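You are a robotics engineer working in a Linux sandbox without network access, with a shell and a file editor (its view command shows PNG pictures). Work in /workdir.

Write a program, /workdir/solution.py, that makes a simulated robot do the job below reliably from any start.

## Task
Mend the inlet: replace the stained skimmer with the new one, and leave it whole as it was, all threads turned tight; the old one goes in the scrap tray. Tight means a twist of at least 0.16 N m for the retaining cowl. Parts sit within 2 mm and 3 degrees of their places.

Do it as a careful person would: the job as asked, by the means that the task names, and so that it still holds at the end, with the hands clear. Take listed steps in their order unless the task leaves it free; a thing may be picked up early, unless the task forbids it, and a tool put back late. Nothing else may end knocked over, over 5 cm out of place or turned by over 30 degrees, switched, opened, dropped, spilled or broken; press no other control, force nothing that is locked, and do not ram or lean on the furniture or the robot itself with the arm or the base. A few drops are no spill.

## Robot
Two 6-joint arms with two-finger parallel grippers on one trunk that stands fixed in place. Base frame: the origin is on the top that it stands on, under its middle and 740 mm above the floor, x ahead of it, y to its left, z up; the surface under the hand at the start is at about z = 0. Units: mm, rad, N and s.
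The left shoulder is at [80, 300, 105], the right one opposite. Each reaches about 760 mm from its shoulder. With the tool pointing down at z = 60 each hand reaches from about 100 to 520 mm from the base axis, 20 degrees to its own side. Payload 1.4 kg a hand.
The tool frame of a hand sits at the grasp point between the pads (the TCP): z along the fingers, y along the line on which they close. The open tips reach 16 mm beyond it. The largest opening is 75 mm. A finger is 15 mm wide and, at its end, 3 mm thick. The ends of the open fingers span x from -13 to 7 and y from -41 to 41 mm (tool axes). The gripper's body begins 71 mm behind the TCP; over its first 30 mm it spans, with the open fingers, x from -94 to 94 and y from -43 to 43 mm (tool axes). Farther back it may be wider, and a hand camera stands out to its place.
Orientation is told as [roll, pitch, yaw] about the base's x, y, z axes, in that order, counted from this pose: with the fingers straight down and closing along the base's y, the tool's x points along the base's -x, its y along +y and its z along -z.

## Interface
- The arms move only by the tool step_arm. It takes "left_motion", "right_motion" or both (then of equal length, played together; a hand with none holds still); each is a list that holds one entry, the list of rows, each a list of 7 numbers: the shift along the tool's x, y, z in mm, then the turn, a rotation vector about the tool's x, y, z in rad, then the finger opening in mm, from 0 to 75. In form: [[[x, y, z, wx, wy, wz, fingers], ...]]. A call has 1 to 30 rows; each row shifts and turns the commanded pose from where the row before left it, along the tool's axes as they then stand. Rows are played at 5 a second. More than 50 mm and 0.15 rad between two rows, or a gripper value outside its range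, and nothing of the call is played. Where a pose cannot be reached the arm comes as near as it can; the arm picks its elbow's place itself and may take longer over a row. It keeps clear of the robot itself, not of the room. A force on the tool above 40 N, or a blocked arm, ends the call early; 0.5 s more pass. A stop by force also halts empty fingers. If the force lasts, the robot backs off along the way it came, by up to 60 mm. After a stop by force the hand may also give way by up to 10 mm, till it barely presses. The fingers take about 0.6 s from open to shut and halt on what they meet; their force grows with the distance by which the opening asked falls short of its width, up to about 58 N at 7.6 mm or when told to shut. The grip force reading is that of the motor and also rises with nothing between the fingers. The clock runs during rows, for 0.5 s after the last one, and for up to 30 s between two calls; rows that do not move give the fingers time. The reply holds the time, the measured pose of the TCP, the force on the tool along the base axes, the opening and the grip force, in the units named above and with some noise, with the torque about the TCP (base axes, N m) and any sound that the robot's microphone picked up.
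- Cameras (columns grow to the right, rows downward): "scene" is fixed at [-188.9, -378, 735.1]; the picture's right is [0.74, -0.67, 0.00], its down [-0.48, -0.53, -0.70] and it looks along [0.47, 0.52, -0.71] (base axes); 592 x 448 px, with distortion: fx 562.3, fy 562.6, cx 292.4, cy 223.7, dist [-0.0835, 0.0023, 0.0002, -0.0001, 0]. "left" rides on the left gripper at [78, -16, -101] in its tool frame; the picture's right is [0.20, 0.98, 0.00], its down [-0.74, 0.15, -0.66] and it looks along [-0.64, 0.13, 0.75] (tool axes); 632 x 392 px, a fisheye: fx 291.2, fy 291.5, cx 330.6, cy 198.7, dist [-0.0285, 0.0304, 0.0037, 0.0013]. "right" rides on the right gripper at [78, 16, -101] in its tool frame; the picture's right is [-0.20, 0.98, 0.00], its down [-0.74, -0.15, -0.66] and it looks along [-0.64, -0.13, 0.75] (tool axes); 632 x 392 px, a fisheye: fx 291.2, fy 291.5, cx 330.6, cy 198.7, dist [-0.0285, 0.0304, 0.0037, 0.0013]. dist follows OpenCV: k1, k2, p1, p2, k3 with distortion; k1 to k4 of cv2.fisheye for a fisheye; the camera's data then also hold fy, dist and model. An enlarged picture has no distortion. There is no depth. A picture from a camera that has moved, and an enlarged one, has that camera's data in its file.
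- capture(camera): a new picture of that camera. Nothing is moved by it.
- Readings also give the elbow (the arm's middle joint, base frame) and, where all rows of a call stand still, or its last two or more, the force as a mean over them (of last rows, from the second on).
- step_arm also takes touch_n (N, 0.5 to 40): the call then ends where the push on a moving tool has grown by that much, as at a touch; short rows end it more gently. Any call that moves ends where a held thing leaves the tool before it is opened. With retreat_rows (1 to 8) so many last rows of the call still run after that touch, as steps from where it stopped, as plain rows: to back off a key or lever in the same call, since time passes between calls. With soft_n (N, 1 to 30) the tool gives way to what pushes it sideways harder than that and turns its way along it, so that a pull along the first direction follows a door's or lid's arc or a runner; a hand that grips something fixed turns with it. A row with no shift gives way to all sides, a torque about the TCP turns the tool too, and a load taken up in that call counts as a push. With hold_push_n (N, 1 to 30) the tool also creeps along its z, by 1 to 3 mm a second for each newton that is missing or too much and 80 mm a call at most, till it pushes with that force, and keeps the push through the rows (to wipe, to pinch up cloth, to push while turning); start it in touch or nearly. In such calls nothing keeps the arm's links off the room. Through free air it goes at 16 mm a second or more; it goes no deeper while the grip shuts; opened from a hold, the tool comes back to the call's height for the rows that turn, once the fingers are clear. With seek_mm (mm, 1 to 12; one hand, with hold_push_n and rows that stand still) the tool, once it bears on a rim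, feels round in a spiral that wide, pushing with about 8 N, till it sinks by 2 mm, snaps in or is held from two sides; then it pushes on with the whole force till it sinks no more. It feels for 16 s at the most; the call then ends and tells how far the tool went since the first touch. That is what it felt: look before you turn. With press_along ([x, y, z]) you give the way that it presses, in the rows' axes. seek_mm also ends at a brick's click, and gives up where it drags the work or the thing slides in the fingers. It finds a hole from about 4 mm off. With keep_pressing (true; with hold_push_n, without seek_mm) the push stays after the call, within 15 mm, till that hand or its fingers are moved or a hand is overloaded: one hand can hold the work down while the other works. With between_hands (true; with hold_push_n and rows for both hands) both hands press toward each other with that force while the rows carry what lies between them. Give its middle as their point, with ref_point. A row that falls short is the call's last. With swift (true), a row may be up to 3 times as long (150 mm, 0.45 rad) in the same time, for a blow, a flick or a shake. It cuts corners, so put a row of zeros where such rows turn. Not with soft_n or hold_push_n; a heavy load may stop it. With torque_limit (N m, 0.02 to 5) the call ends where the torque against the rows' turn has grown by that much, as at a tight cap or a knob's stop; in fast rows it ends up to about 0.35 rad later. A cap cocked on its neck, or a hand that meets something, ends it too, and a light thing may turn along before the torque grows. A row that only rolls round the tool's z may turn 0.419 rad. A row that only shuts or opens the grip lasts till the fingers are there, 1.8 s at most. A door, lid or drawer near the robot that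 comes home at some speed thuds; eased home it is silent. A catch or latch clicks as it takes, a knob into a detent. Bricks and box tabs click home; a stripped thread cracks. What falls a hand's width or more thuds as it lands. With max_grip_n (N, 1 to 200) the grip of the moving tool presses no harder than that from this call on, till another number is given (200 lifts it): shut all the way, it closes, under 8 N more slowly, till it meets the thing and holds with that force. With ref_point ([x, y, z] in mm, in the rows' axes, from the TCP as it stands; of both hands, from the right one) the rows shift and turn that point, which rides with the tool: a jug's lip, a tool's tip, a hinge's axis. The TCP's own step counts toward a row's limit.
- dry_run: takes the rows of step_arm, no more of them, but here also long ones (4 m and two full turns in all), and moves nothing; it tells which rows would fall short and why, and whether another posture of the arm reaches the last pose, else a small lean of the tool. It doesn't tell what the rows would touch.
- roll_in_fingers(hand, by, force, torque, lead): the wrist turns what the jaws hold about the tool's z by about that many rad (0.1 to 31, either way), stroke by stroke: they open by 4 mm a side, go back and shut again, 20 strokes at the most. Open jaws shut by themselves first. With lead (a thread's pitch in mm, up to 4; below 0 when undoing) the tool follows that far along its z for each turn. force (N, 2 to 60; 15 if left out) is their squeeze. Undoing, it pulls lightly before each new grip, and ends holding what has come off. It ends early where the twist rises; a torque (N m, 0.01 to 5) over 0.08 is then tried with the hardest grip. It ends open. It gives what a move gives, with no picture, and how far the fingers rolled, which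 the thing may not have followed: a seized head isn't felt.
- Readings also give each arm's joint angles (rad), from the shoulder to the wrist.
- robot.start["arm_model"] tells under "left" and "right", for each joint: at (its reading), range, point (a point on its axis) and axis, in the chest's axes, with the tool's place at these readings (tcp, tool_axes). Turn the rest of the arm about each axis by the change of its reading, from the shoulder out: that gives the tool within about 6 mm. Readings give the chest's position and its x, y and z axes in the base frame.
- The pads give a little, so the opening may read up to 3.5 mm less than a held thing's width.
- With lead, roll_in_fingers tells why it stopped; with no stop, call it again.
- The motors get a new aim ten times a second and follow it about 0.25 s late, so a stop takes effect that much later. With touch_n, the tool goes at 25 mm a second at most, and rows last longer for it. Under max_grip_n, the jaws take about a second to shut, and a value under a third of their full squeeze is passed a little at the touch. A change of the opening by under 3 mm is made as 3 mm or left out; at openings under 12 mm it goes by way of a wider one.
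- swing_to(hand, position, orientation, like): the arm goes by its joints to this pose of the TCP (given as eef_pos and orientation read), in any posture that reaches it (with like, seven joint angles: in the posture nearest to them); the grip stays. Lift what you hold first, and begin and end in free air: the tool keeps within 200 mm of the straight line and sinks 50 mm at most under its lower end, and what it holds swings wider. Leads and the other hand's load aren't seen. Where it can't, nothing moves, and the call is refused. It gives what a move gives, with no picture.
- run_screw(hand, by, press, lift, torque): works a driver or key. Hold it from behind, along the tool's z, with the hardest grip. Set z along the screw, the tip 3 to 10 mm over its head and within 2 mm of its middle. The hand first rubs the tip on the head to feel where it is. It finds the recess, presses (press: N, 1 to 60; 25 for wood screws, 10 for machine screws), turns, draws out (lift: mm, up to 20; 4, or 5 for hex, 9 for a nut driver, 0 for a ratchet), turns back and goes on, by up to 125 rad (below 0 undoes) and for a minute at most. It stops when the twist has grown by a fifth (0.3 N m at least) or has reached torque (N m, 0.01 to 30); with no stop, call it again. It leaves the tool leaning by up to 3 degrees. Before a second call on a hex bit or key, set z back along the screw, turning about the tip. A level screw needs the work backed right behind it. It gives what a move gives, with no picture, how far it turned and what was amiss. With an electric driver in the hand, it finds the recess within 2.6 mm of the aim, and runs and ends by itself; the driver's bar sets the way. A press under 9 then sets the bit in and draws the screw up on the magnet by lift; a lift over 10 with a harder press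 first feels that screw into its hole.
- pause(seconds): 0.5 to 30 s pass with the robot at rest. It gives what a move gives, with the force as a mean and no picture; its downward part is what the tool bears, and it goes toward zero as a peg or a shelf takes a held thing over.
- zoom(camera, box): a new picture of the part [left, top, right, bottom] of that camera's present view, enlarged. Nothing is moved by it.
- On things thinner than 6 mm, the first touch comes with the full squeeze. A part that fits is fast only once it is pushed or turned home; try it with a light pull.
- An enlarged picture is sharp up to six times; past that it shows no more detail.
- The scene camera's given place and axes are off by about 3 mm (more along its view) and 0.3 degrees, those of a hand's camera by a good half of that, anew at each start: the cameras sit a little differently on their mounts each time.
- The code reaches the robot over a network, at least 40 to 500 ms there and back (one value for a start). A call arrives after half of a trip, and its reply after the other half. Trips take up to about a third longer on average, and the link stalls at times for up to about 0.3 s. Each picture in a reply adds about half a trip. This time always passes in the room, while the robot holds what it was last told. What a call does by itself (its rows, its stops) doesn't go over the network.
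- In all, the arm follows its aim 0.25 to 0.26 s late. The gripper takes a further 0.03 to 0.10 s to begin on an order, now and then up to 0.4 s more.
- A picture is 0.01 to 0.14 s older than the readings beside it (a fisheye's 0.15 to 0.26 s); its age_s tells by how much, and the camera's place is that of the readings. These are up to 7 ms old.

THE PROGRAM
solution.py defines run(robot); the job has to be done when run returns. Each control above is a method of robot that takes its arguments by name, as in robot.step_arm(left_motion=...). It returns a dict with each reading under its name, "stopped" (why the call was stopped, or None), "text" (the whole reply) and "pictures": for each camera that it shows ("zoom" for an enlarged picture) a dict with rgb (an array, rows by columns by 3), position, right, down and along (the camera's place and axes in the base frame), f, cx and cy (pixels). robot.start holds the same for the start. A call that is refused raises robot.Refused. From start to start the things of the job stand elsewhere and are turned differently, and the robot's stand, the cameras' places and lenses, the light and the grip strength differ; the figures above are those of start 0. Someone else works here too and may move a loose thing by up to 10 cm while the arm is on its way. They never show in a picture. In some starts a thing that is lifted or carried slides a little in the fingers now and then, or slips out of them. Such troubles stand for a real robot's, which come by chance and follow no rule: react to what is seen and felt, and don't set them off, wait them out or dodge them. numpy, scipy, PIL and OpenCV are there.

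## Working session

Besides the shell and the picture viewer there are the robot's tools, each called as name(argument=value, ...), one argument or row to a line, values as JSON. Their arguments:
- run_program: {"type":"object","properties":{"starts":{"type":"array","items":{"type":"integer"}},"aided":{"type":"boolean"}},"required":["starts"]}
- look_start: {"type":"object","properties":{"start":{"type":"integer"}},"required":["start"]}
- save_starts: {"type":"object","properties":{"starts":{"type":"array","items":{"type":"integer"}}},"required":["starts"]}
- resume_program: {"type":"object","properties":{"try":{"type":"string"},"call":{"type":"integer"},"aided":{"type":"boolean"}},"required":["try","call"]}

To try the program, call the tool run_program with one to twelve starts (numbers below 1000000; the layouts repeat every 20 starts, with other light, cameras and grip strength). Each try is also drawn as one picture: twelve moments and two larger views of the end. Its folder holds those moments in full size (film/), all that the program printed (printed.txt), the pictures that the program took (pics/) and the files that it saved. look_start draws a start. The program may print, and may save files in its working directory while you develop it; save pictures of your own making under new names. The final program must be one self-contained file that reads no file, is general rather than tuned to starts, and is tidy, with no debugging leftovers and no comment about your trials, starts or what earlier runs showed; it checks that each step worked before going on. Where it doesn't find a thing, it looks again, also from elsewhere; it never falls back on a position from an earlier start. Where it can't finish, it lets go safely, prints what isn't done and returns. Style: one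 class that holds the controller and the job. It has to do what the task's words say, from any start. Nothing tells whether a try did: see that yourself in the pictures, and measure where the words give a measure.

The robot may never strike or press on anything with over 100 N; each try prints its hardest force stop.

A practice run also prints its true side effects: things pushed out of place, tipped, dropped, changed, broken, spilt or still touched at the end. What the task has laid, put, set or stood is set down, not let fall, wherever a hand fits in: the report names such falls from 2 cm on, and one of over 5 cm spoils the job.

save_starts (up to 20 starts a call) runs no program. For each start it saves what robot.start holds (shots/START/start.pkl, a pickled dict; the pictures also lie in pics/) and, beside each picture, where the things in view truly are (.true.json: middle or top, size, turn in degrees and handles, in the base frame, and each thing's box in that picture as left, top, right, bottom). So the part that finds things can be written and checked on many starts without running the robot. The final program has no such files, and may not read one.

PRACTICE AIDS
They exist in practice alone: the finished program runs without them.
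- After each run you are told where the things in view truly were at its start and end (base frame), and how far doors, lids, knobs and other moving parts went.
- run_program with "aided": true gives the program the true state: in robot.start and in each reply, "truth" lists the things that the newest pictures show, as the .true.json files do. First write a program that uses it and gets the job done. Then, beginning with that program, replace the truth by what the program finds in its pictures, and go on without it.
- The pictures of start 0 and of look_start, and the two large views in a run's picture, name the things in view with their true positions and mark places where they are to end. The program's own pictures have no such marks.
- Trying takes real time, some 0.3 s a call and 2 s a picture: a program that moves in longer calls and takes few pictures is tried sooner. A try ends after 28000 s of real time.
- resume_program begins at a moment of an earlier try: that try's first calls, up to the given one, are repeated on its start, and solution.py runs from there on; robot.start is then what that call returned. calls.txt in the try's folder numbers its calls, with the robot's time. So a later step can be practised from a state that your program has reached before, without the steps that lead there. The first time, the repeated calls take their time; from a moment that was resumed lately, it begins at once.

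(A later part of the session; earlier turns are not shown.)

View /workdir/pics/scenes0.png

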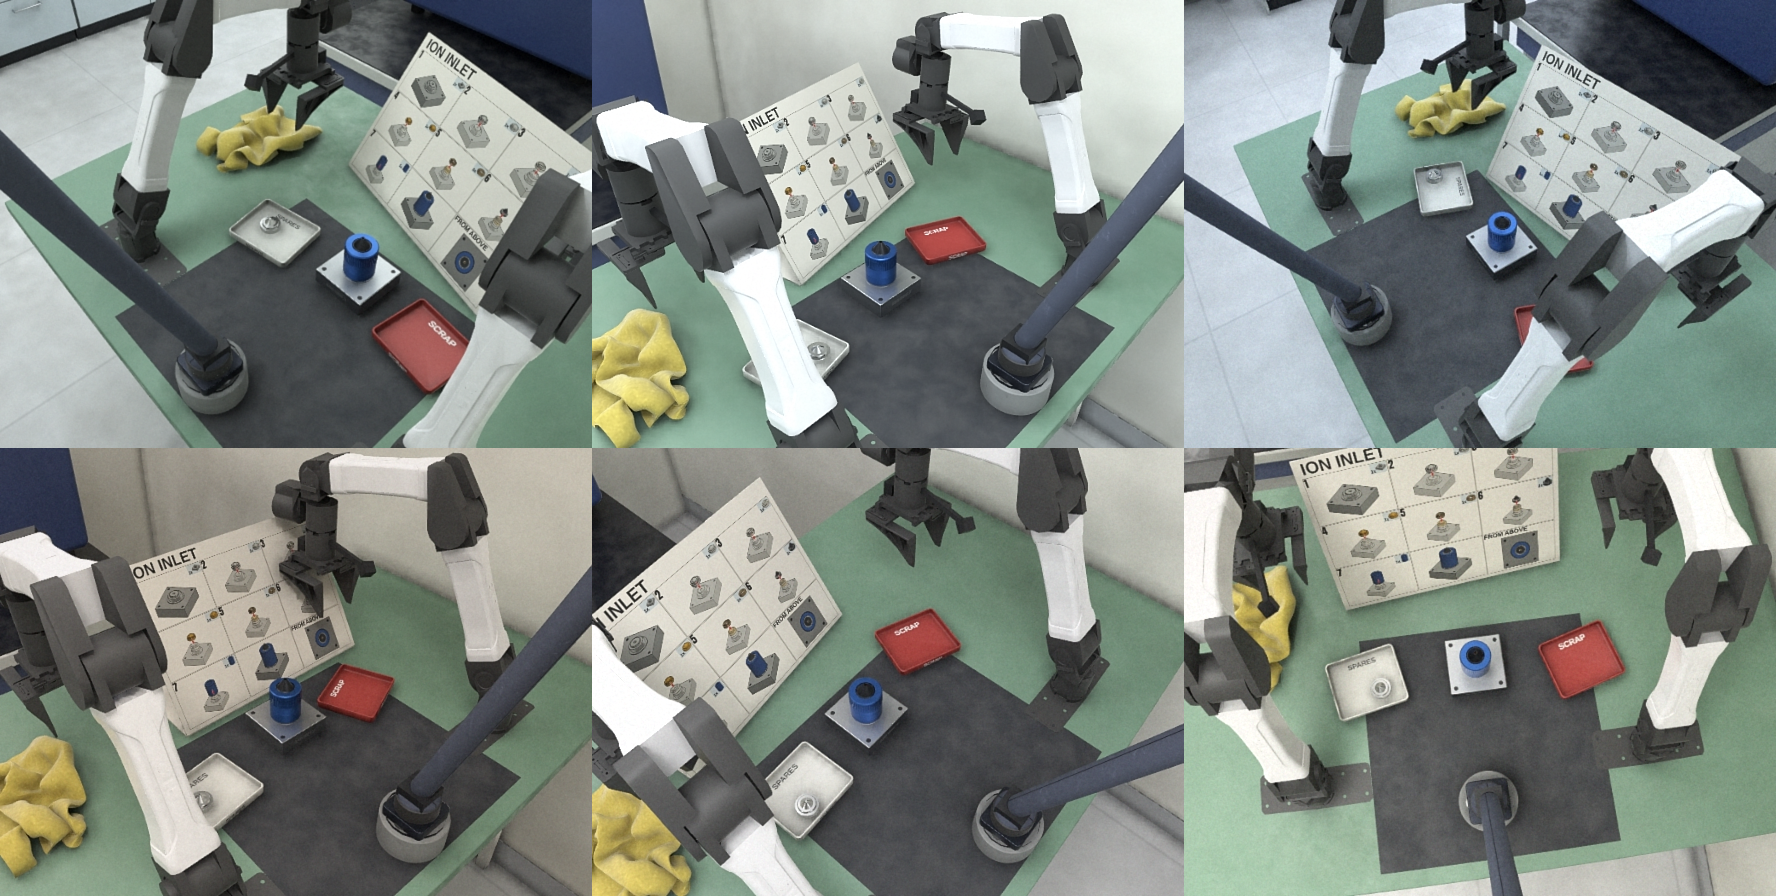

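View /workdir/pics/scenes6.png

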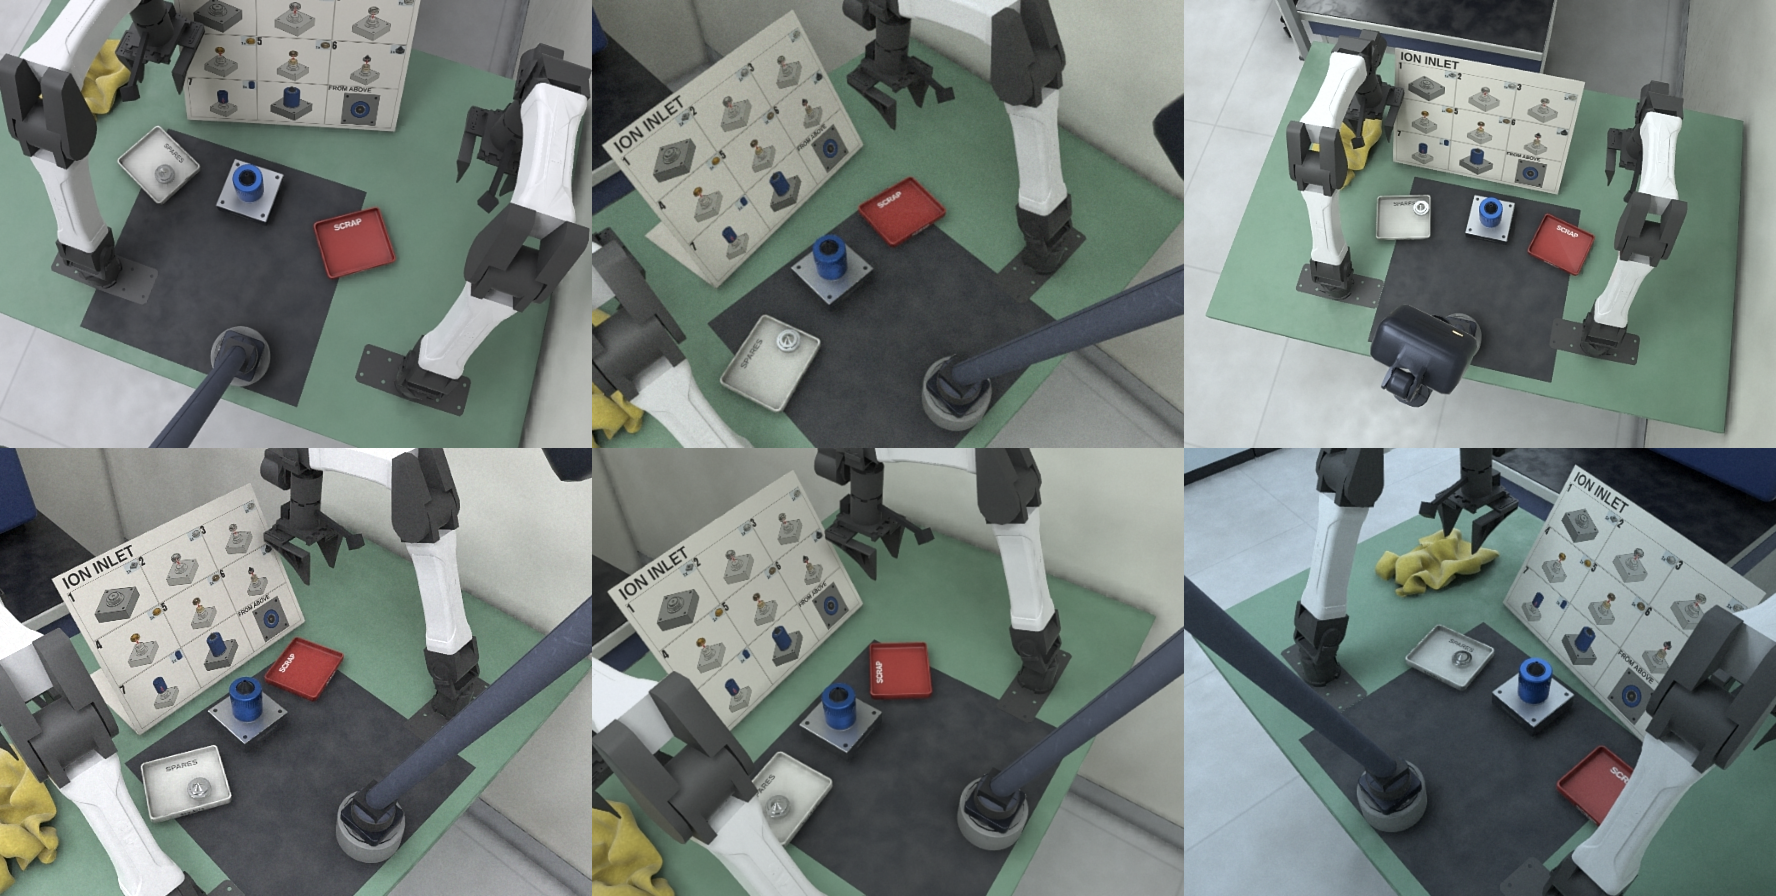

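View /workdir/pics/scenes12.png

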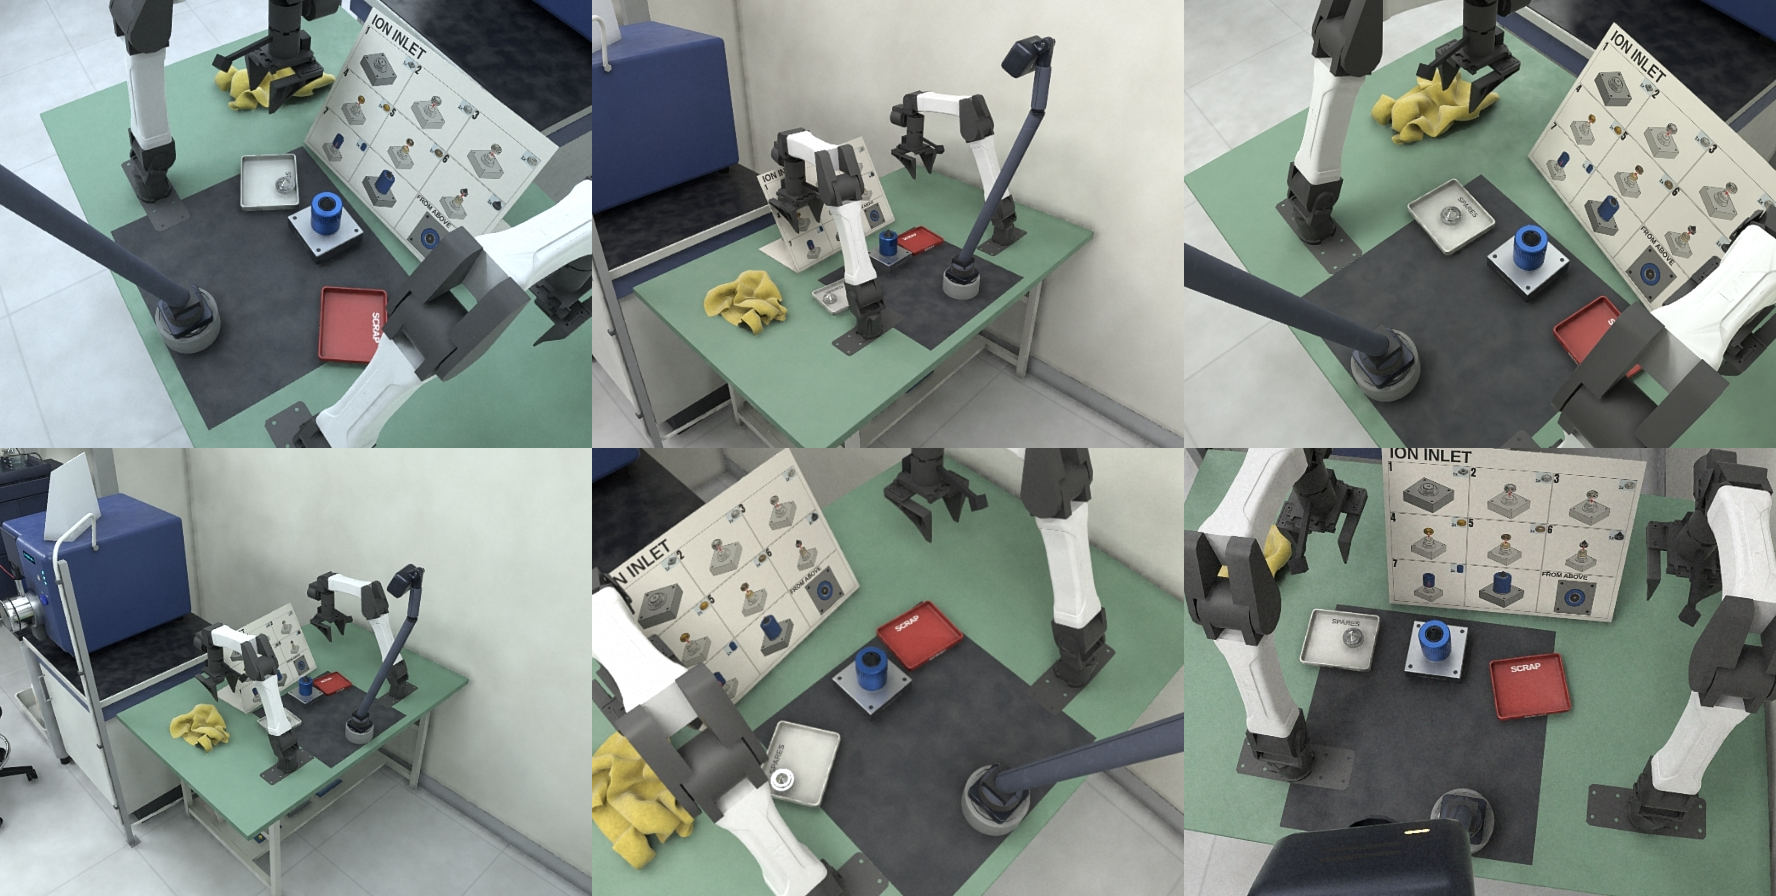

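```bash
cd /workdir; cat > solution.py <<'E'
import numpy as np
from PIL import Image
def run(robot):
    print(robot.start.get('truth'))
    for i,b in enumerate([[200,0,470,170],[200,0,300,60],[285,0,385,60],[370,10,470,70],[200,55,300,115],[280,60,380,120],[360,65,460,125],[200,110,300,160],[270,115,370,170],[350,120,450,175],[215,160,295,240],[135,160,205,220]]):
        r=robot.zoom(camera='scene',box=b)
        p=r['pictures']['zoom']
        print({k:(v if k!='rgb' else v.shape) for k,v in p.items()})
    print(r['text'])
    print([m for m in dir(robot) if not m.startswith('_')])
E
```

```text
(no output)
```

run_program(
  starts=[17],
  aided=true,
)

```text
start 17: the program ran to its end; ended at 4 s after 12 calls; force stops 0; side effects: none; picture: runs/002_start17/film.png
truly, at the start (base frame, mm): new skimmer middle [301.0, 250.0, 15.0], turned 26.0 degrees; gas cone middle [290.0, 90.0, 95.0], turned -90.0 degrees; retaining cowl middle [290.0, 90.0, 64.0], turned -90.0 degrees; scrap tray top [251.0, -82.0, 4.0], turned -74.0 degrees; spares tray middle [293.0, 272.0, 8.0], turned -89.0 degrees; yellow duster middle [408.0, 496.0, 17.0], its own corners [[301.0, 566.0, 1.0], [304.0, 464.0, 1.0], [497.0, 487.0, 1.0], [448.0, 605.0, 1.0]], 33% lying open; inlet block middle [290.0, 90.0, 24.0], turned -90.0 degrees; scrap tray middle [251.0, -82.0, 8.0], turned -74.0 degrees; ion inlet leaflet middle [488.0, -7.0, 133.0], turned -87.0 degrees
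truly, at the end (base frame, mm): new skimmer middle [301.0, 250.0, 15.0], turned 26.0 degrees; gas cone middle [290.0, 90.0, 95.0], turned -90.0 degrees; retaining cowl middle [290.0, 90.0, 64.0], turned -90.0 degrees; scrap tray top [251.0, -82.0, 4.0], turned -74.0 degrees; spares tray middle [293.0, 272.0, 8.0], turned -89.0 degrees; yellow duster middle [408.0, 496.0, 17.0], its own corners [[301.0, 566.0, 1.0], [304.0, 464.0, 1.0], [497.0, 487.0, 1.0], [448.0, 605.0, 1.0]], 33% lying open; inlet block middle [290.0, 90.0, 24.0], turned -90.0 degrees; scrap tray middle [251.0, -82.0, 8.0], turned -74.0 degrees; ion inlet leaflet middle [488.0, -7.0, 133.0], turned -87.0 degrees
 array([ 0.3695,  0.0522, -0.9277]), 'f': 3273.8, 'cx': 43.7, 'cy': 1366.3, 'age_s': 0.051, 'rgb': (450, 592, 3)}
{'position': array([-104.5,  -38.3,  940.5]), 'right': array([ 0.14  , -0.9902,  0.    ]), 'down': array([-0.9186, -0.1299, -0.3732]), 'along': array([ 0.3695,  0.0522, -0.9277]), 'f': 3225.0, 'cx': -448.8, 'cy': 1295.1, 'age_s': 0.067, 'rgb': (450, 592, 3)}
{'position': array([-104.5,  -38.3,  940.5]), 'right': array([ 0.14  , -0.9902,  0.    ]), 'down': array([-0.9186, -0.1299, -0.3732]), 'along': array([ 0.3695,  0.0522, -0.9277]), 'f': 3295.9, 'cx': 546.8, 'cy': 1043.9, 'age_s': 0.084, 'rgb': (450, 592, 3)}
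{'position': array([-104.5,  -38.3,  940.5]), 'right': array([ 0.14  , -0.9902,  0.    ]), 'down': array([-0.9186, -0.1299, -0.3732]), 'along': array([ 0.3695,  0.0522, -0.9277]), 'f': 3298.7, 'cx': 73.2, 'cy': 1014.5, 'age_s': 0.091, 'rgb': (450, 592, 3)}
{'position': array([-104.5,  -38.3,  940.5]), 'right': array([ 0.14  , -0.9902,  0.    ]), 'down': array([-0.9186, -0.1299, -0.3732]), 'along': array([ 0.3695,  0.0522, -0.9277]), 'f': 3257.3, 'cx': -393.4, 'cy': 978.2, 'age_s': 0.097, 'rgb': (450, 592, 3)}
{'position': array([-104.5,  -38.3,  940.5]), 'right': array([ 0.14  , -0.9902,  0.    ]), 'down': array([-0.9186, -0.1299, -0.3732]), 'along': array([ 0.3695,  0.0522, -0.9277]), 'f': 3310.0, 'cx': 547.1, 'cy': 749.2, 'age_s': 0.037, 'rgb': (450, 592, 3)}
{'position': array([-104.5,  -38.3,  940.5]), 'right': array([ 0.14  , -0.9902,  0.    ]), 'down': array([-0.9186, -0.1299, -0.3732]), 'along': array([ 0.3695,  0.0522, -0.9277]), 'f': 3312.8, 'cx': 132.4, 'cy': 705.0, 'age_s': 0.054, 'rgb': (450, 592, 3)}
{'position': array([-104.5,  -38.3,  940.5]), 'right': array([ 0.14  , -0.9902,  0.    ]), 'down': array([-0.9186, -0.1299, -0.3732]), 'along': array([ 0.3695,  0.0522, -0.9277]), 'f': 3282.1, 'cx': -337.0, 'cy': 672.9, 'age_s': 0.061, 'rgb': (450, 592, 3)}
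{'position': array([-104.5,  -38.3,  940.5]), 'right': array([ 0.14  , -0.9902,  0.    ]), 'down': array([-0.9186, -0.1299, -0.3732]), 'along': array([ 0.3695,  0.0522, -0.9277]), 'f': 3160.8, 'cx': 506.7, 'cy': 358.5, 'age_s': 0.078, 'rgb': (450, 592, 3)}
{'position': array([-104.5,  -38.3,  940.5]), 'right': array([ 0.14  , -0.9902,  0.    ]), 'down': array([-0.9186, -0.1299, -0.3732]), 'along': array([ 0.3695,  0.0522, -0.9277]), 'f': 4189.0, 'cx': 1213.0, 'cy': 477.8, 'age_s': 0.094, 'rgb': (450, 592, 3)}
7.45 times; it has an f, cx and cy of its own
['Refused', 'start']
```

```bash
cd /workdir; ls runs/002_start17 runs/002_start17/*; python3 - <<'E'
from PIL import Image
import glob, numpy as np
fs=sorted(glob.glob('runs/002_start17/pics/*zoom*.png'))
print(fs)
ims=[Image.open(f).resize((592,450)) for f in fs]
a=[np.array(i)[...,:3] for i in ims]
Image.fromarray(np.vstack([np.hstack(a[1+3*k:4+3*k]) for k in range(3)])).save('pics/leaf.png')
Image.fromarray(np.hstack([a[0],a[10],a[11]])).save('pics/leaf2.png')
E
```

```text
runs/002_start17/calls.txt
runs/002_start17/film.png
runs/002_start17/printed.txt
runs/002_start17/solution.py

runs/002_start17:
calls.txt
film
film.png
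pics
printed.txt
solution.py

runs/002_start17/film:
00_0s.png
01_0s.png
02_0s.png
03_0s.png
04_0s.png
05_0s.png
06_4s.png
07_4s.png
08_4s.png
09_4s.png
10_4s.png
11_4s.png

runs/002_start17/pics:
000_left.json
000_left.png
000_right.json
000_right.png
000_scene.json
000_scene.png
001_zoom.json
001_zoom.png
002_zoom.json
002_zoom.png
003_zoom.json
003_zoom.png
004_zoom.json
004_zoom.png
005_zoom.json
005_zoom.png
006_zoom.json
006_zoom.png
007_zoom.json
007_zoom.png
008_zoom.json
008_zoom.png
009_zoom.json
009_zoom.png
010_zoom.json
010_zoom.png
011_zoom.json
011_zoom.png
012_zoom.json
012_zoom.png
['runs/002_start17/pics/001_zoom.png', 'runs/002_start17/pics/002_zoom.png', 'runs/002_start17/pics/003_zoom.png', 'runs/002_start17/pics/004_zoom.png', 'runs/002_start17/pics/005_zoom.png', 'runs/002_start17/pics/006_zoom.png', 'runs/002_start17/pics/007_zoom.png', 'runs/002_start17/pics/008_zoom.png', 'runs/002_start17/pics/009_zoom.png', 'runs/002_start17/pics/010_zoom.png', 'runs/002_start17/pics/011_zoom.png', 'runs/002_start17/pics/012_zoom.png']
```

View /workdir/pics/leaf.png

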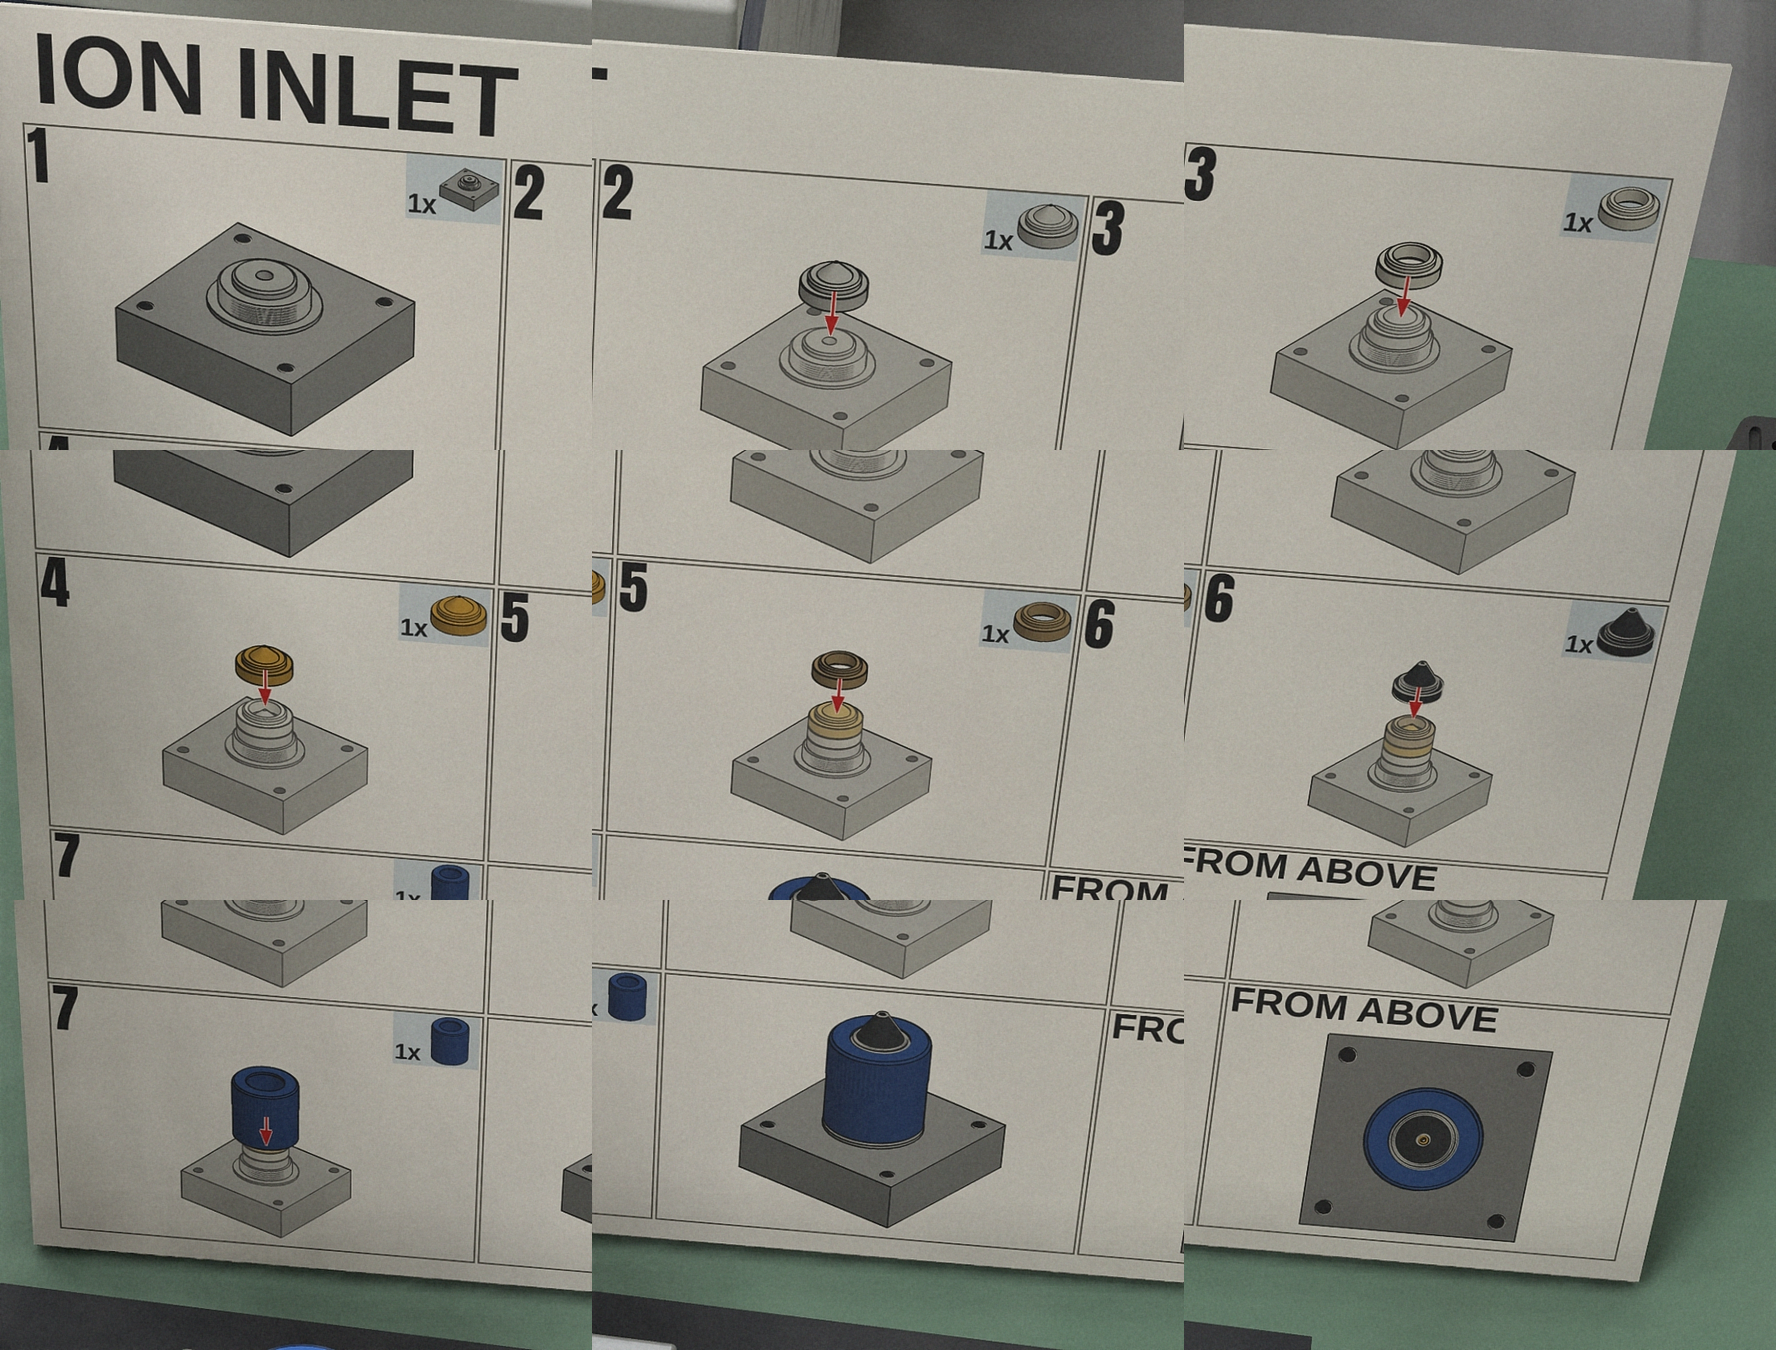

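View /workdir/pics/leaf2.png

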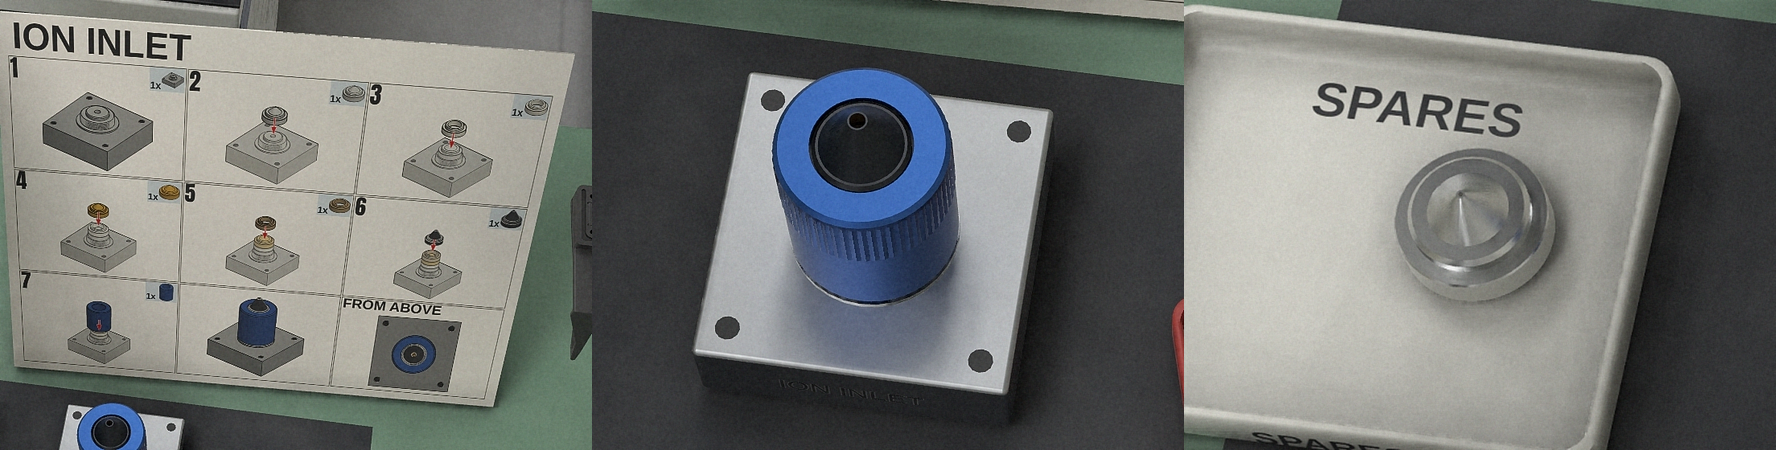

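```bash
mkdir -p /workdir/dev; cd /workdir/dev; cat > kin.py <<'E'
import numpy as np, pickle
from scipy.spatial.transform import Rotation as Rot
DOWN=np.diag([-1.,1,-1])
def fk(m,q,chest=np.array([0,0,105.])):
    R=np.eye(3); t=np.zeros(3); ax=[];pt=[]
    for a,p,d in zip(np.array(m['axis']),np.array(m['point']),np.array(q)-np.array(m['at'])):
        ax.append(R@a); pt.append(R@p+t+chest)
        if not a.any(): continue
        r=Rot.from_rotvec(a/np.linalg.norm(a)*d).as_matrix()
        t=R@(p-r@p)+t; R=R@r
    return R@np.array(m['tcp'])+t+chest, R@np.array(m['tool_axes']).T, np.array(ax), np.array(pt)
def ik(m,p,R,q=None,margin=0.0):
    q=np.array(m['at'] if q is None else q,float); rg=np.array(m['range'])
    lo=np.minimum(rg[:,0]+margin,rg.mean(1)); hi=np.maximum(rg[:,1]-margin,rg.mean(1))
    for i in range(60):
        P,Q,ax,pt=fk(m,q)
        e=np.r_[p-P,200*Rot.from_matrix(R@Q.T).as_rotvec()]
        if np.linalg.norm(e)<0.05: break
        J=np.vstack([np.cross(ax,P-pt).T,200*ax.T])
        dq=J.T@np.linalg.solve(J@J.T+25*np.eye(6),e)
        q=np.clip(q+dq*min(1,0.3/np.abs(dq).max()),lo,hi)
    return q,np.linalg.norm(e)
def Ryaw(y): return Rot.from_euler('z',y).as_matrix()@DOWN
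if __name__=='__main__':
    M=pickle.load(open('../shots/0/start.pkl','rb'))['arm_model']
    for h in ('left','right'):
      for b in [(290,-10),(290,90),(240,-10)]:
        print(h,b)
        for z in (20,60,100,140,170,200):
            s=''
            for y in range(-150,151,15):
                q,e=ik(M[h],np.array([*b,z]),Ryaw(np.radians(y)))
                s+=(' %4.2f'%q[4]) if e<0.5 else '   - '
            print('%4d'%z,s)
    print('    ',''.join('%5d'%y for y in range(-150,151,15)))
E
python3 kin.py
```

```text
left (290, -10)
  20  1.02 1.04 1.06 1.08 1.10 1.11 1.12 1.12 1.11 1.10 1.08 1.06 1.04 1.01 0.99   -    -    -    -    -    - 
  60  1.16 1.18 1.21 1.23 1.25 1.26 1.27 1.27 1.26 1.24 1.22 1.20 1.18 1.16 1.14   -    -    -    -    -    - 
 100  1.31 1.34 1.36 1.38 1.40 1.42 1.43 1.43 1.42 1.40 1.38 1.36 1.33 1.31 1.29   -    -    -    -    -    - 
 140  1.48 1.50 1.53   -    -    -    -    -    -    -    -  1.53 1.50 1.48 1.45   -    -    -    -    -    - 
 170    -    -    -    -    -    -    -    -    -    -    -    -    -    -    -    -    -    -    -    -    - 
 200    -    -    -    -    -    -    -    -    -    -    -    -    -    -    -    -    -    -    -    -    - 
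left (290, 90)
  20  0.91 0.92 0.93 0.94 0.95 0.96 0.97 0.97 0.97 0.96 0.95 0.94 0.93 0.92 0.91 0.90   -    -    -    -    - 
  60  1.07 1.07 1.08 1.09 1.10 1.11 1.12 1.12 1.12 1.11 1.10 1.10 1.09 1.08 1.07 1.06   -    -    -    -    - 
 100  1.22 1.23 1.24 1.25 1.26 1.26 1.27 1.27 1.27 1.27 1.26 1.25 1.24 1.23 1.23 1.22   -    -    -    -    - 
 140  1.38 1.39 1.40 1.41 1.41 1.42 1.43 1.43 1.43 1.42 1.42 1.41 1.40 1.39 1.38 1.38   -    -    -    -    - 
 170  1.50 1.51 1.52 1.53   -    -    -    -    -    -    -  1.53 1.52 1.51 1.51 1.50   -    -    -    -    - 
 200    -    -    -    -    -    -    -    -    -    -    -    -    -    -    -    -    -    -    -    -    - 
left (240, -10)
  20  0.98 1.00 1.01 1.03 1.04 1.05 1.05 1.05 1.04 1.03 1.01 1.00 0.98 0.96 0.95   -    -    -    -    -    - 
  60  1.13 1.14 1.16 1.17 1.19 1.20 1.20 1.20 1.19 1.18 1.16 1.14 1.13 1.11 1.10   -    -    -    -    -    - 
 100  1.28 1.29 1.31 1.33 1.34 1.35 1.35 1.35 1.34 1.33 1.31 1.30 1.28 1.26 1.25   -    -    -    -    -    - 
 140  1.44 1.46 1.48 1.49 1.51 1.52 1.52 1.52 1.51 1.49 1.48 1.46 1.44 1.42 1.41   -    -    -    -    -    - 
 170    -    -    -    -    -    -    -    -    -    -    -    -    -    -  1.53   -    -    -    -    -    - 
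 200    -    -    -    -    -    -    -    -    -    -    -    -    -    -    -    -    -    -    -    -    - 
right (290, -10)
  20    -    -    -    -    -    -  0.97 0.99 1.01 1.03 1.05 1.06 1.07 1.08 1.08 1.07 1.06 1.04 1.03 1.01 0.99
  60    -    -    -    -    -    -  1.12 1.13 1.15 1.17 1.19 1.21 1.22 1.22 1.22 1.22 1.21 1.19 1.17 1.15 1.13
 100    -    -    -    -    -    -  1.27 1.29 1.31 1.33 1.34 1.36 1.37 1.38 1.38 1.37 1.36 1.34 1.32 1.30 1.29
 140    -    -    -    -    -    -  1.43 1.45 1.47 1.49 1.51 1.53   -    -    -    -  1.53 1.51 1.49 1.47 1.45
 170    -    -    -    -    -    -    -    -    -    -    -    -    -    -    -    -    -    -    -    -    - 
 200    -    -    -    -    -    -    -    -    -    -    -    -    -    -    -    -    -    -    -    -    - 
right (290, 90)
  20    -    -    -    -    -    -  1.13 1.16 1.20 1.24 1.28 1.33 1.36 1.39 1.40 1.39 1.36 1.32 1.28 1.24 1.20
  60    -    -    -    -    -    -  1.27 1.31 1.35 1.40 1.45 1.51   -    -    -    -    -  1.50 1.45 1.39 1.35
 100    -    -    -    -    -    -  1.44 1.48 1.53   -    -    -    -    -    -    -    -    -    -    -  1.53
 140    -    -    -    -    -    -    -    -    -    -    -    -    -    -    -    -    -    -    -    -    - 
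 170    -    -    -    -    -    -    -    -    -    -    -    -    -    -    -    -    -    -    -    -    - 
 200    -    -    -    -    -    -    -    -    -    -    -    -    -    -    -    -    -    -    -    -    - 
right (240, -10)
  20    -    -    -    -    -    -  0.93 0.94 0.95 0.97 0.99 1.00 1.01 1.02 1.02 1.02 1.01 1.00 0.98 0.97 0.95
  60    -    -    -    -    -    -  1.08 1.09 1.10 1.12 1.13 1.15 1.16 1.16 1.16 1.16 1.15 1.14 1.13 1.12 1.10
 100    -    -    -    -    -    -  1.24 1.25 1.26 1.27 1.29 1.30 1.31 1.32 1.32 1.31 1.31 1.30 1.28 1.27 1.26
 140    -    -    -    -    -    -  1.39 1.40 1.42 1.43 1.45 1.46 1.47 1.48 1.48 1.48 1.47 1.46 1.44 1.43 1.41
 170    -    -    -    -    -    -  1.52 1.53   -    -    -    -    -    -    -    -    -    -    -    -    - 
 200    -    -    -    -    -    -    -    -    -    -    -    -    -    -    -    -    -    -    -    -    - 
      -150 -135 -120 -105  -90  -75  -60  -45  -30  -15    0   15   30   45   60   75   90  105  120  135  150
```

```bash
cd /workdir/dev; cat > base0.py <<'E'
import numpy as np, pickle, time
from scipy.spatial.transform import Rotation as Rot
np.set_printoptions(precision=2,suppress=True,linewidth=200)
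DOWN=np.diag([-1.,1,-1])
def ori(r=0,p=0,y=0): return Rot.from_euler('xyz',np.radians([r,p,y])).as_matrix()@DOWN
class B:
    def __init__(s,robot):
        s.r=robot; s.last=robot.start; s.log=[]
        s.cmd={h:s.read(h) for h in('left','right')}
        s.grip={h:75. for h in('left','right')}
    def read(s,h):
        return np.array(s.last[h+'_eef_pos'],float),Rot.from_euler('xyz',s.last[h+'_orientation']).as_matrix()@DOWN
    def call(s,name,**k):
        s.last=getattr(s.r,name)(**k); s.log.append((name,k,s.last,dict(s.cmd)))
        return s.last
    def rows(s,h,p,R,step=25,turn=0.12,n=1):
        p0,R0=s.cmd[h]; w=Rot.from_matrix(R0.T@R).as_rotvec()
        n=max(n,int(np.ceil(np.linalg.norm(p-p0)/step)),int(np.ceil(np.linalg.norm(w)/turn)))
        out=[]
        for i in range(n):
            Ri=R0@Rot.from_rotvec(w*i/n).as_matrix()
            out.append([*map(float,Ri.T@(p-p0)/n),*map(float,w/n),float(s.grip[h])])
        s.cmd[h]=(p,R)
        return out
    def move(s,h,p,R=None,step=25,n=1,still=0,**k):
        p=np.array(p,float); R=s.cmd[h][1] if R is None else R
        rows=s.rows(h,p,R,step,n=n)+[[0,0,0,0,0,0,float(s.grip[h])]]*still
        for i in range(0,len(rows),30):
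            s.call('step_arm',**{h+'_motion':[rows[i:i+30]]},**k)
        s.show(h)
    def show(s,h):
        p,R=s.read(h); c,Rc=s.cmd[h]; L=s.last
        print('#%d t=%.1f'%(len(s.log),L['clock']),h,'cmd',c,'err',p-c,np.degrees(Rot.from_matrix(R@Rc.T).as_rotvec()),'F',L[h+'_force'],L[h+'_torque'],'w',L[h+'_width'],L[h+'_grip_force'],L['stopped'] or '',list(L.get('pictures',{})))
    def save(s):
        pickle.dump((s.r.start,s.log),open('log.pkl','wb'))
E
cat base0.py > ../solution.py; cat >> ../solution.py <<'E'
def run(robot):
    b=B(robot); h='left'
    b.move(h,[280,290,135],ori())
    print(b.last['text']); print(b.last.keys())
    for i in range(3): b.move(h,[280,290,135])
    for i in range(1,8): b.move(h,[280,290,135+i])
    for i in range(1,8): b.move(h,[280+i,290,142])
    for i in range(1,8): b.move(h,[287,290-i,142])
    b.move(h,[260,100,140],ori(y=30))
    b.call('capture',camera='left'); print(b.last['text'])
    b.move(h,[290,-10,140],ori(y=30))
    b.call('capture',camera='left')
    b.call('capture',camera='scene')
    b.call('zoom',camera='left',box=[230,50,430,200])
    print(b.last['text'])
    b.move(h,[290,-10,135],ori(y=0))
    b.call('capture',camera='left')
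    b.move(h,[290,-10,135],ori(y=-50))
    b.call('capture',camera='left')
    b.move(h,[290,-10,135],ori(y=-100))
    b.call('capture',camera='left')
    b.call('capture',camera='scene')
    print(b.last['truth'])
    b.save()
E
```

```text
(no output)
```

run_program(
  starts=[0],
  aided=true,
)

```text
start 0: the program ran to its end; ended at 30 s after 38 calls; force stops 0; side effects: none; picture: runs/003_start0/film.png
truly, at the start (base frame, mm): new skimmer middle [265.0, 184.0, 15.0], turned -12.0 degrees; gas cone middle [290.0, -10.0, 95.0], turned -90.0 degrees; retaining cowl middle [290.0, -10.0, 64.0], turned -90.0 degrees; scrap tray top [274.0, -166.0, 4.0], turned -98.0 degrees; yellow duster middle [408.0, 396.0, 17.0], its own corners [[301.0, 466.0, 1.0], [304.0, 364.0, 1.0], [497.0, 387.0, 1.0], [448.0, 505.0, 1.0]], 33% lying open; scrap tray middle [274.0, -166.0, 8.0], turned -98.0 degrees; spares tray middle [260.0, 166.0, 8.0], turned -81.0 degrees; ion inlet leaflet middle [533.0, -14.0, 133.0], turned -107.0 degrees; inlet block middle [290.0, -10.0, 24.0], turned -90.0 degrees
truly, at the end (base frame, mm): new skimmer middle [265.0, 184.0, 15.0], turned -12.0 degrees; gas cone middle [290.0, -10.0, 95.0], turned -90.0 degrees; retaining cowl middle [290.0, -10.0, 64.0], turned -90.0 degrees; scrap tray top [274.0, -166.0, 4.0], turned -98.0 degrees; inlet block middle [290.0, -10.0, 24.0], turned -90.0 degrees; scrap tray middle [274.0, -166.0, 8.0], turned -98.0 degrees; spares tray middle [260.0, 166.0, 8.0], turned -81.0 degrees; ion inlet leaflet middle [533.0, -14.0, 133.0], turned -107.0 degrees; yellow duster middle [408.0, 396.0, 17.0], its own corners [[301.0, 466.0, 1.0], [304.0, 364.0, 1.0], [497.0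, 387.0, 1.0], [448.0, 505.0, 1.0]], 33% lying open
.1, 0.8] [0.0, 0.04, -0.01] w 75.0 0.0  []
#23 t=19.6 left cmd [287. 285. 142.] err [0.3 0.5 0.3] [-0.29  0.   -0.17] F [-0.3, 0.5, -0.4] [0.0, 0.0, -0.03] w 75.0 0.1  []
#24 t=20.4 left cmd [287. 284. 142.] err [0.2 0.3 0.1] [-0.29  0.   -0.11] F [-0.5, 0.4, 0.0] [0.0, 0.02, -0.02] w 75.0 0.0  []
#25 t=21.2 left cmd [287. 283. 142.] err [ 0.1  0.2 -0.1] [-0.29  0.   -0.11] F [-0.1, 0.7, 0.2] [0.01, 0.0, -0.01] w 75.0 0.0  []
#26 t=23.4 left cmd [260. 100. 140.] err [-0.8  0.1  1.2] [-0.14 -0.21 -0.32] F [-0.3, -0.4, -0.8] [0.0, 0.0, 0.03] w 75.0 0.1  []
taken
#28 t=25.2 left cmd [290. -10. 140.] err [-1.  -1.1  1.2] [-0.35 -0.2  -0.32] F [-1.5, 1.8, -0.9] [0.01, 0.0, 0.04] w 75.0 0.1  []
2.73 times; it has an f, cx and cy of its own
#32 t=27.2 left cmd [290. -10. 135.] err [0.3 0.5 0.9] [-0.4  -0.12  0.4 ] F [0.4, -0.4, 0.2] [0.02, 0.02, 0.02] w 75.0 0.1  []
#34 t=28.4 left cmd [290. -10. 135.] err [ 0.2  0.7 -0.1] [-0.6   0.01 40.72] F [-0.4, 1.1, -1.6] [0.0, -0.02, -0.01] w 75.0 0.0  []
#36 t=29.9 left cmd [290. -10. 135.] err [-1.   2.2 -3.4] [-0.68  0.14 71.98] F [1.9, -1.4, 0.8] [0.01, 0.01, 0.01] w 75.0 0.1  []
[{'name': 'new skimmer', 'centre': [265.0, 184.0, 15.0], 'size': [38.0, 38.0, 22.0], 'yaw': -12.0, 'tilt': 0, 'foot_top_z': [4.0, 26.0]}, {'name': 'gas cone', 'centre': [290.0, -10.0, 95.0], 'size': [38.0, 38.0, 29.0], 'yaw': -90.0, 'tilt': 0, 'foot_top_z': [80.0, 109.0]}, {'name': 'retaining cowl', 'centre': [290.0, -10.0, 64.0], 'size': [54.0, 54.0, 57.0], 'yaw': -90.0, 'tilt': 0, 'foot_top_z': [36.0, 93.0]}, {'name': 'scrap tray', 'top': [274.0, -166.0, 4.0], 'size': [120.0, 100.0], 'yaw': -98.0}, {'name': 'inlet block', 'centre': [290.0, -10.0, 24.0], 'size': [100.0, 100.0, 48.0], 'yaw': -90.0, 'tilt':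 0, 'foot_top_z': [0.0, 48.0]}, {'name': 'scrap tray', 'centre': [274.0, -166.0, 8.0], 'size': [130.0, 110.0, 16.0], 'yaw': -98.0, 'tilt': 0, 'foot_top_z': [0.0, 16.0]}, {'name': 'spares tray', 'centre': [260.0, 166.0, 8.0], 'size': [130.0, 110.0, 16.0], 'yaw': -81.0, 'tilt': 0, 'foot_top_z': [0.0, 16.0]}, {'name': 'ion inlet leaflet', 'centre': [533.0, -14.0, 133.0], 'size': [420.0, 193.0, 265.0], 'yaw': -107.0, 'tilt': 0, 'foot_top_z': [0.0, 265.0]}, {'name': 'yellow duster', 'centre': [408.0, 396.0, 17.0], 'corners': [[303.0, 356.0, 17.0], [534.0, 325.0, 10.0], [492.0, 492.0, 6.0], [299.0, 466.0, 16.0]], 'top_z': 55.0, 'own_corners': [[301.0, 466.0, 1.0], [304.0, 364.0, 1.0], [497.0, 387.0, 1.0], [448.0, 505.0, 1.0]], 'lies_open': 0.33}]
```

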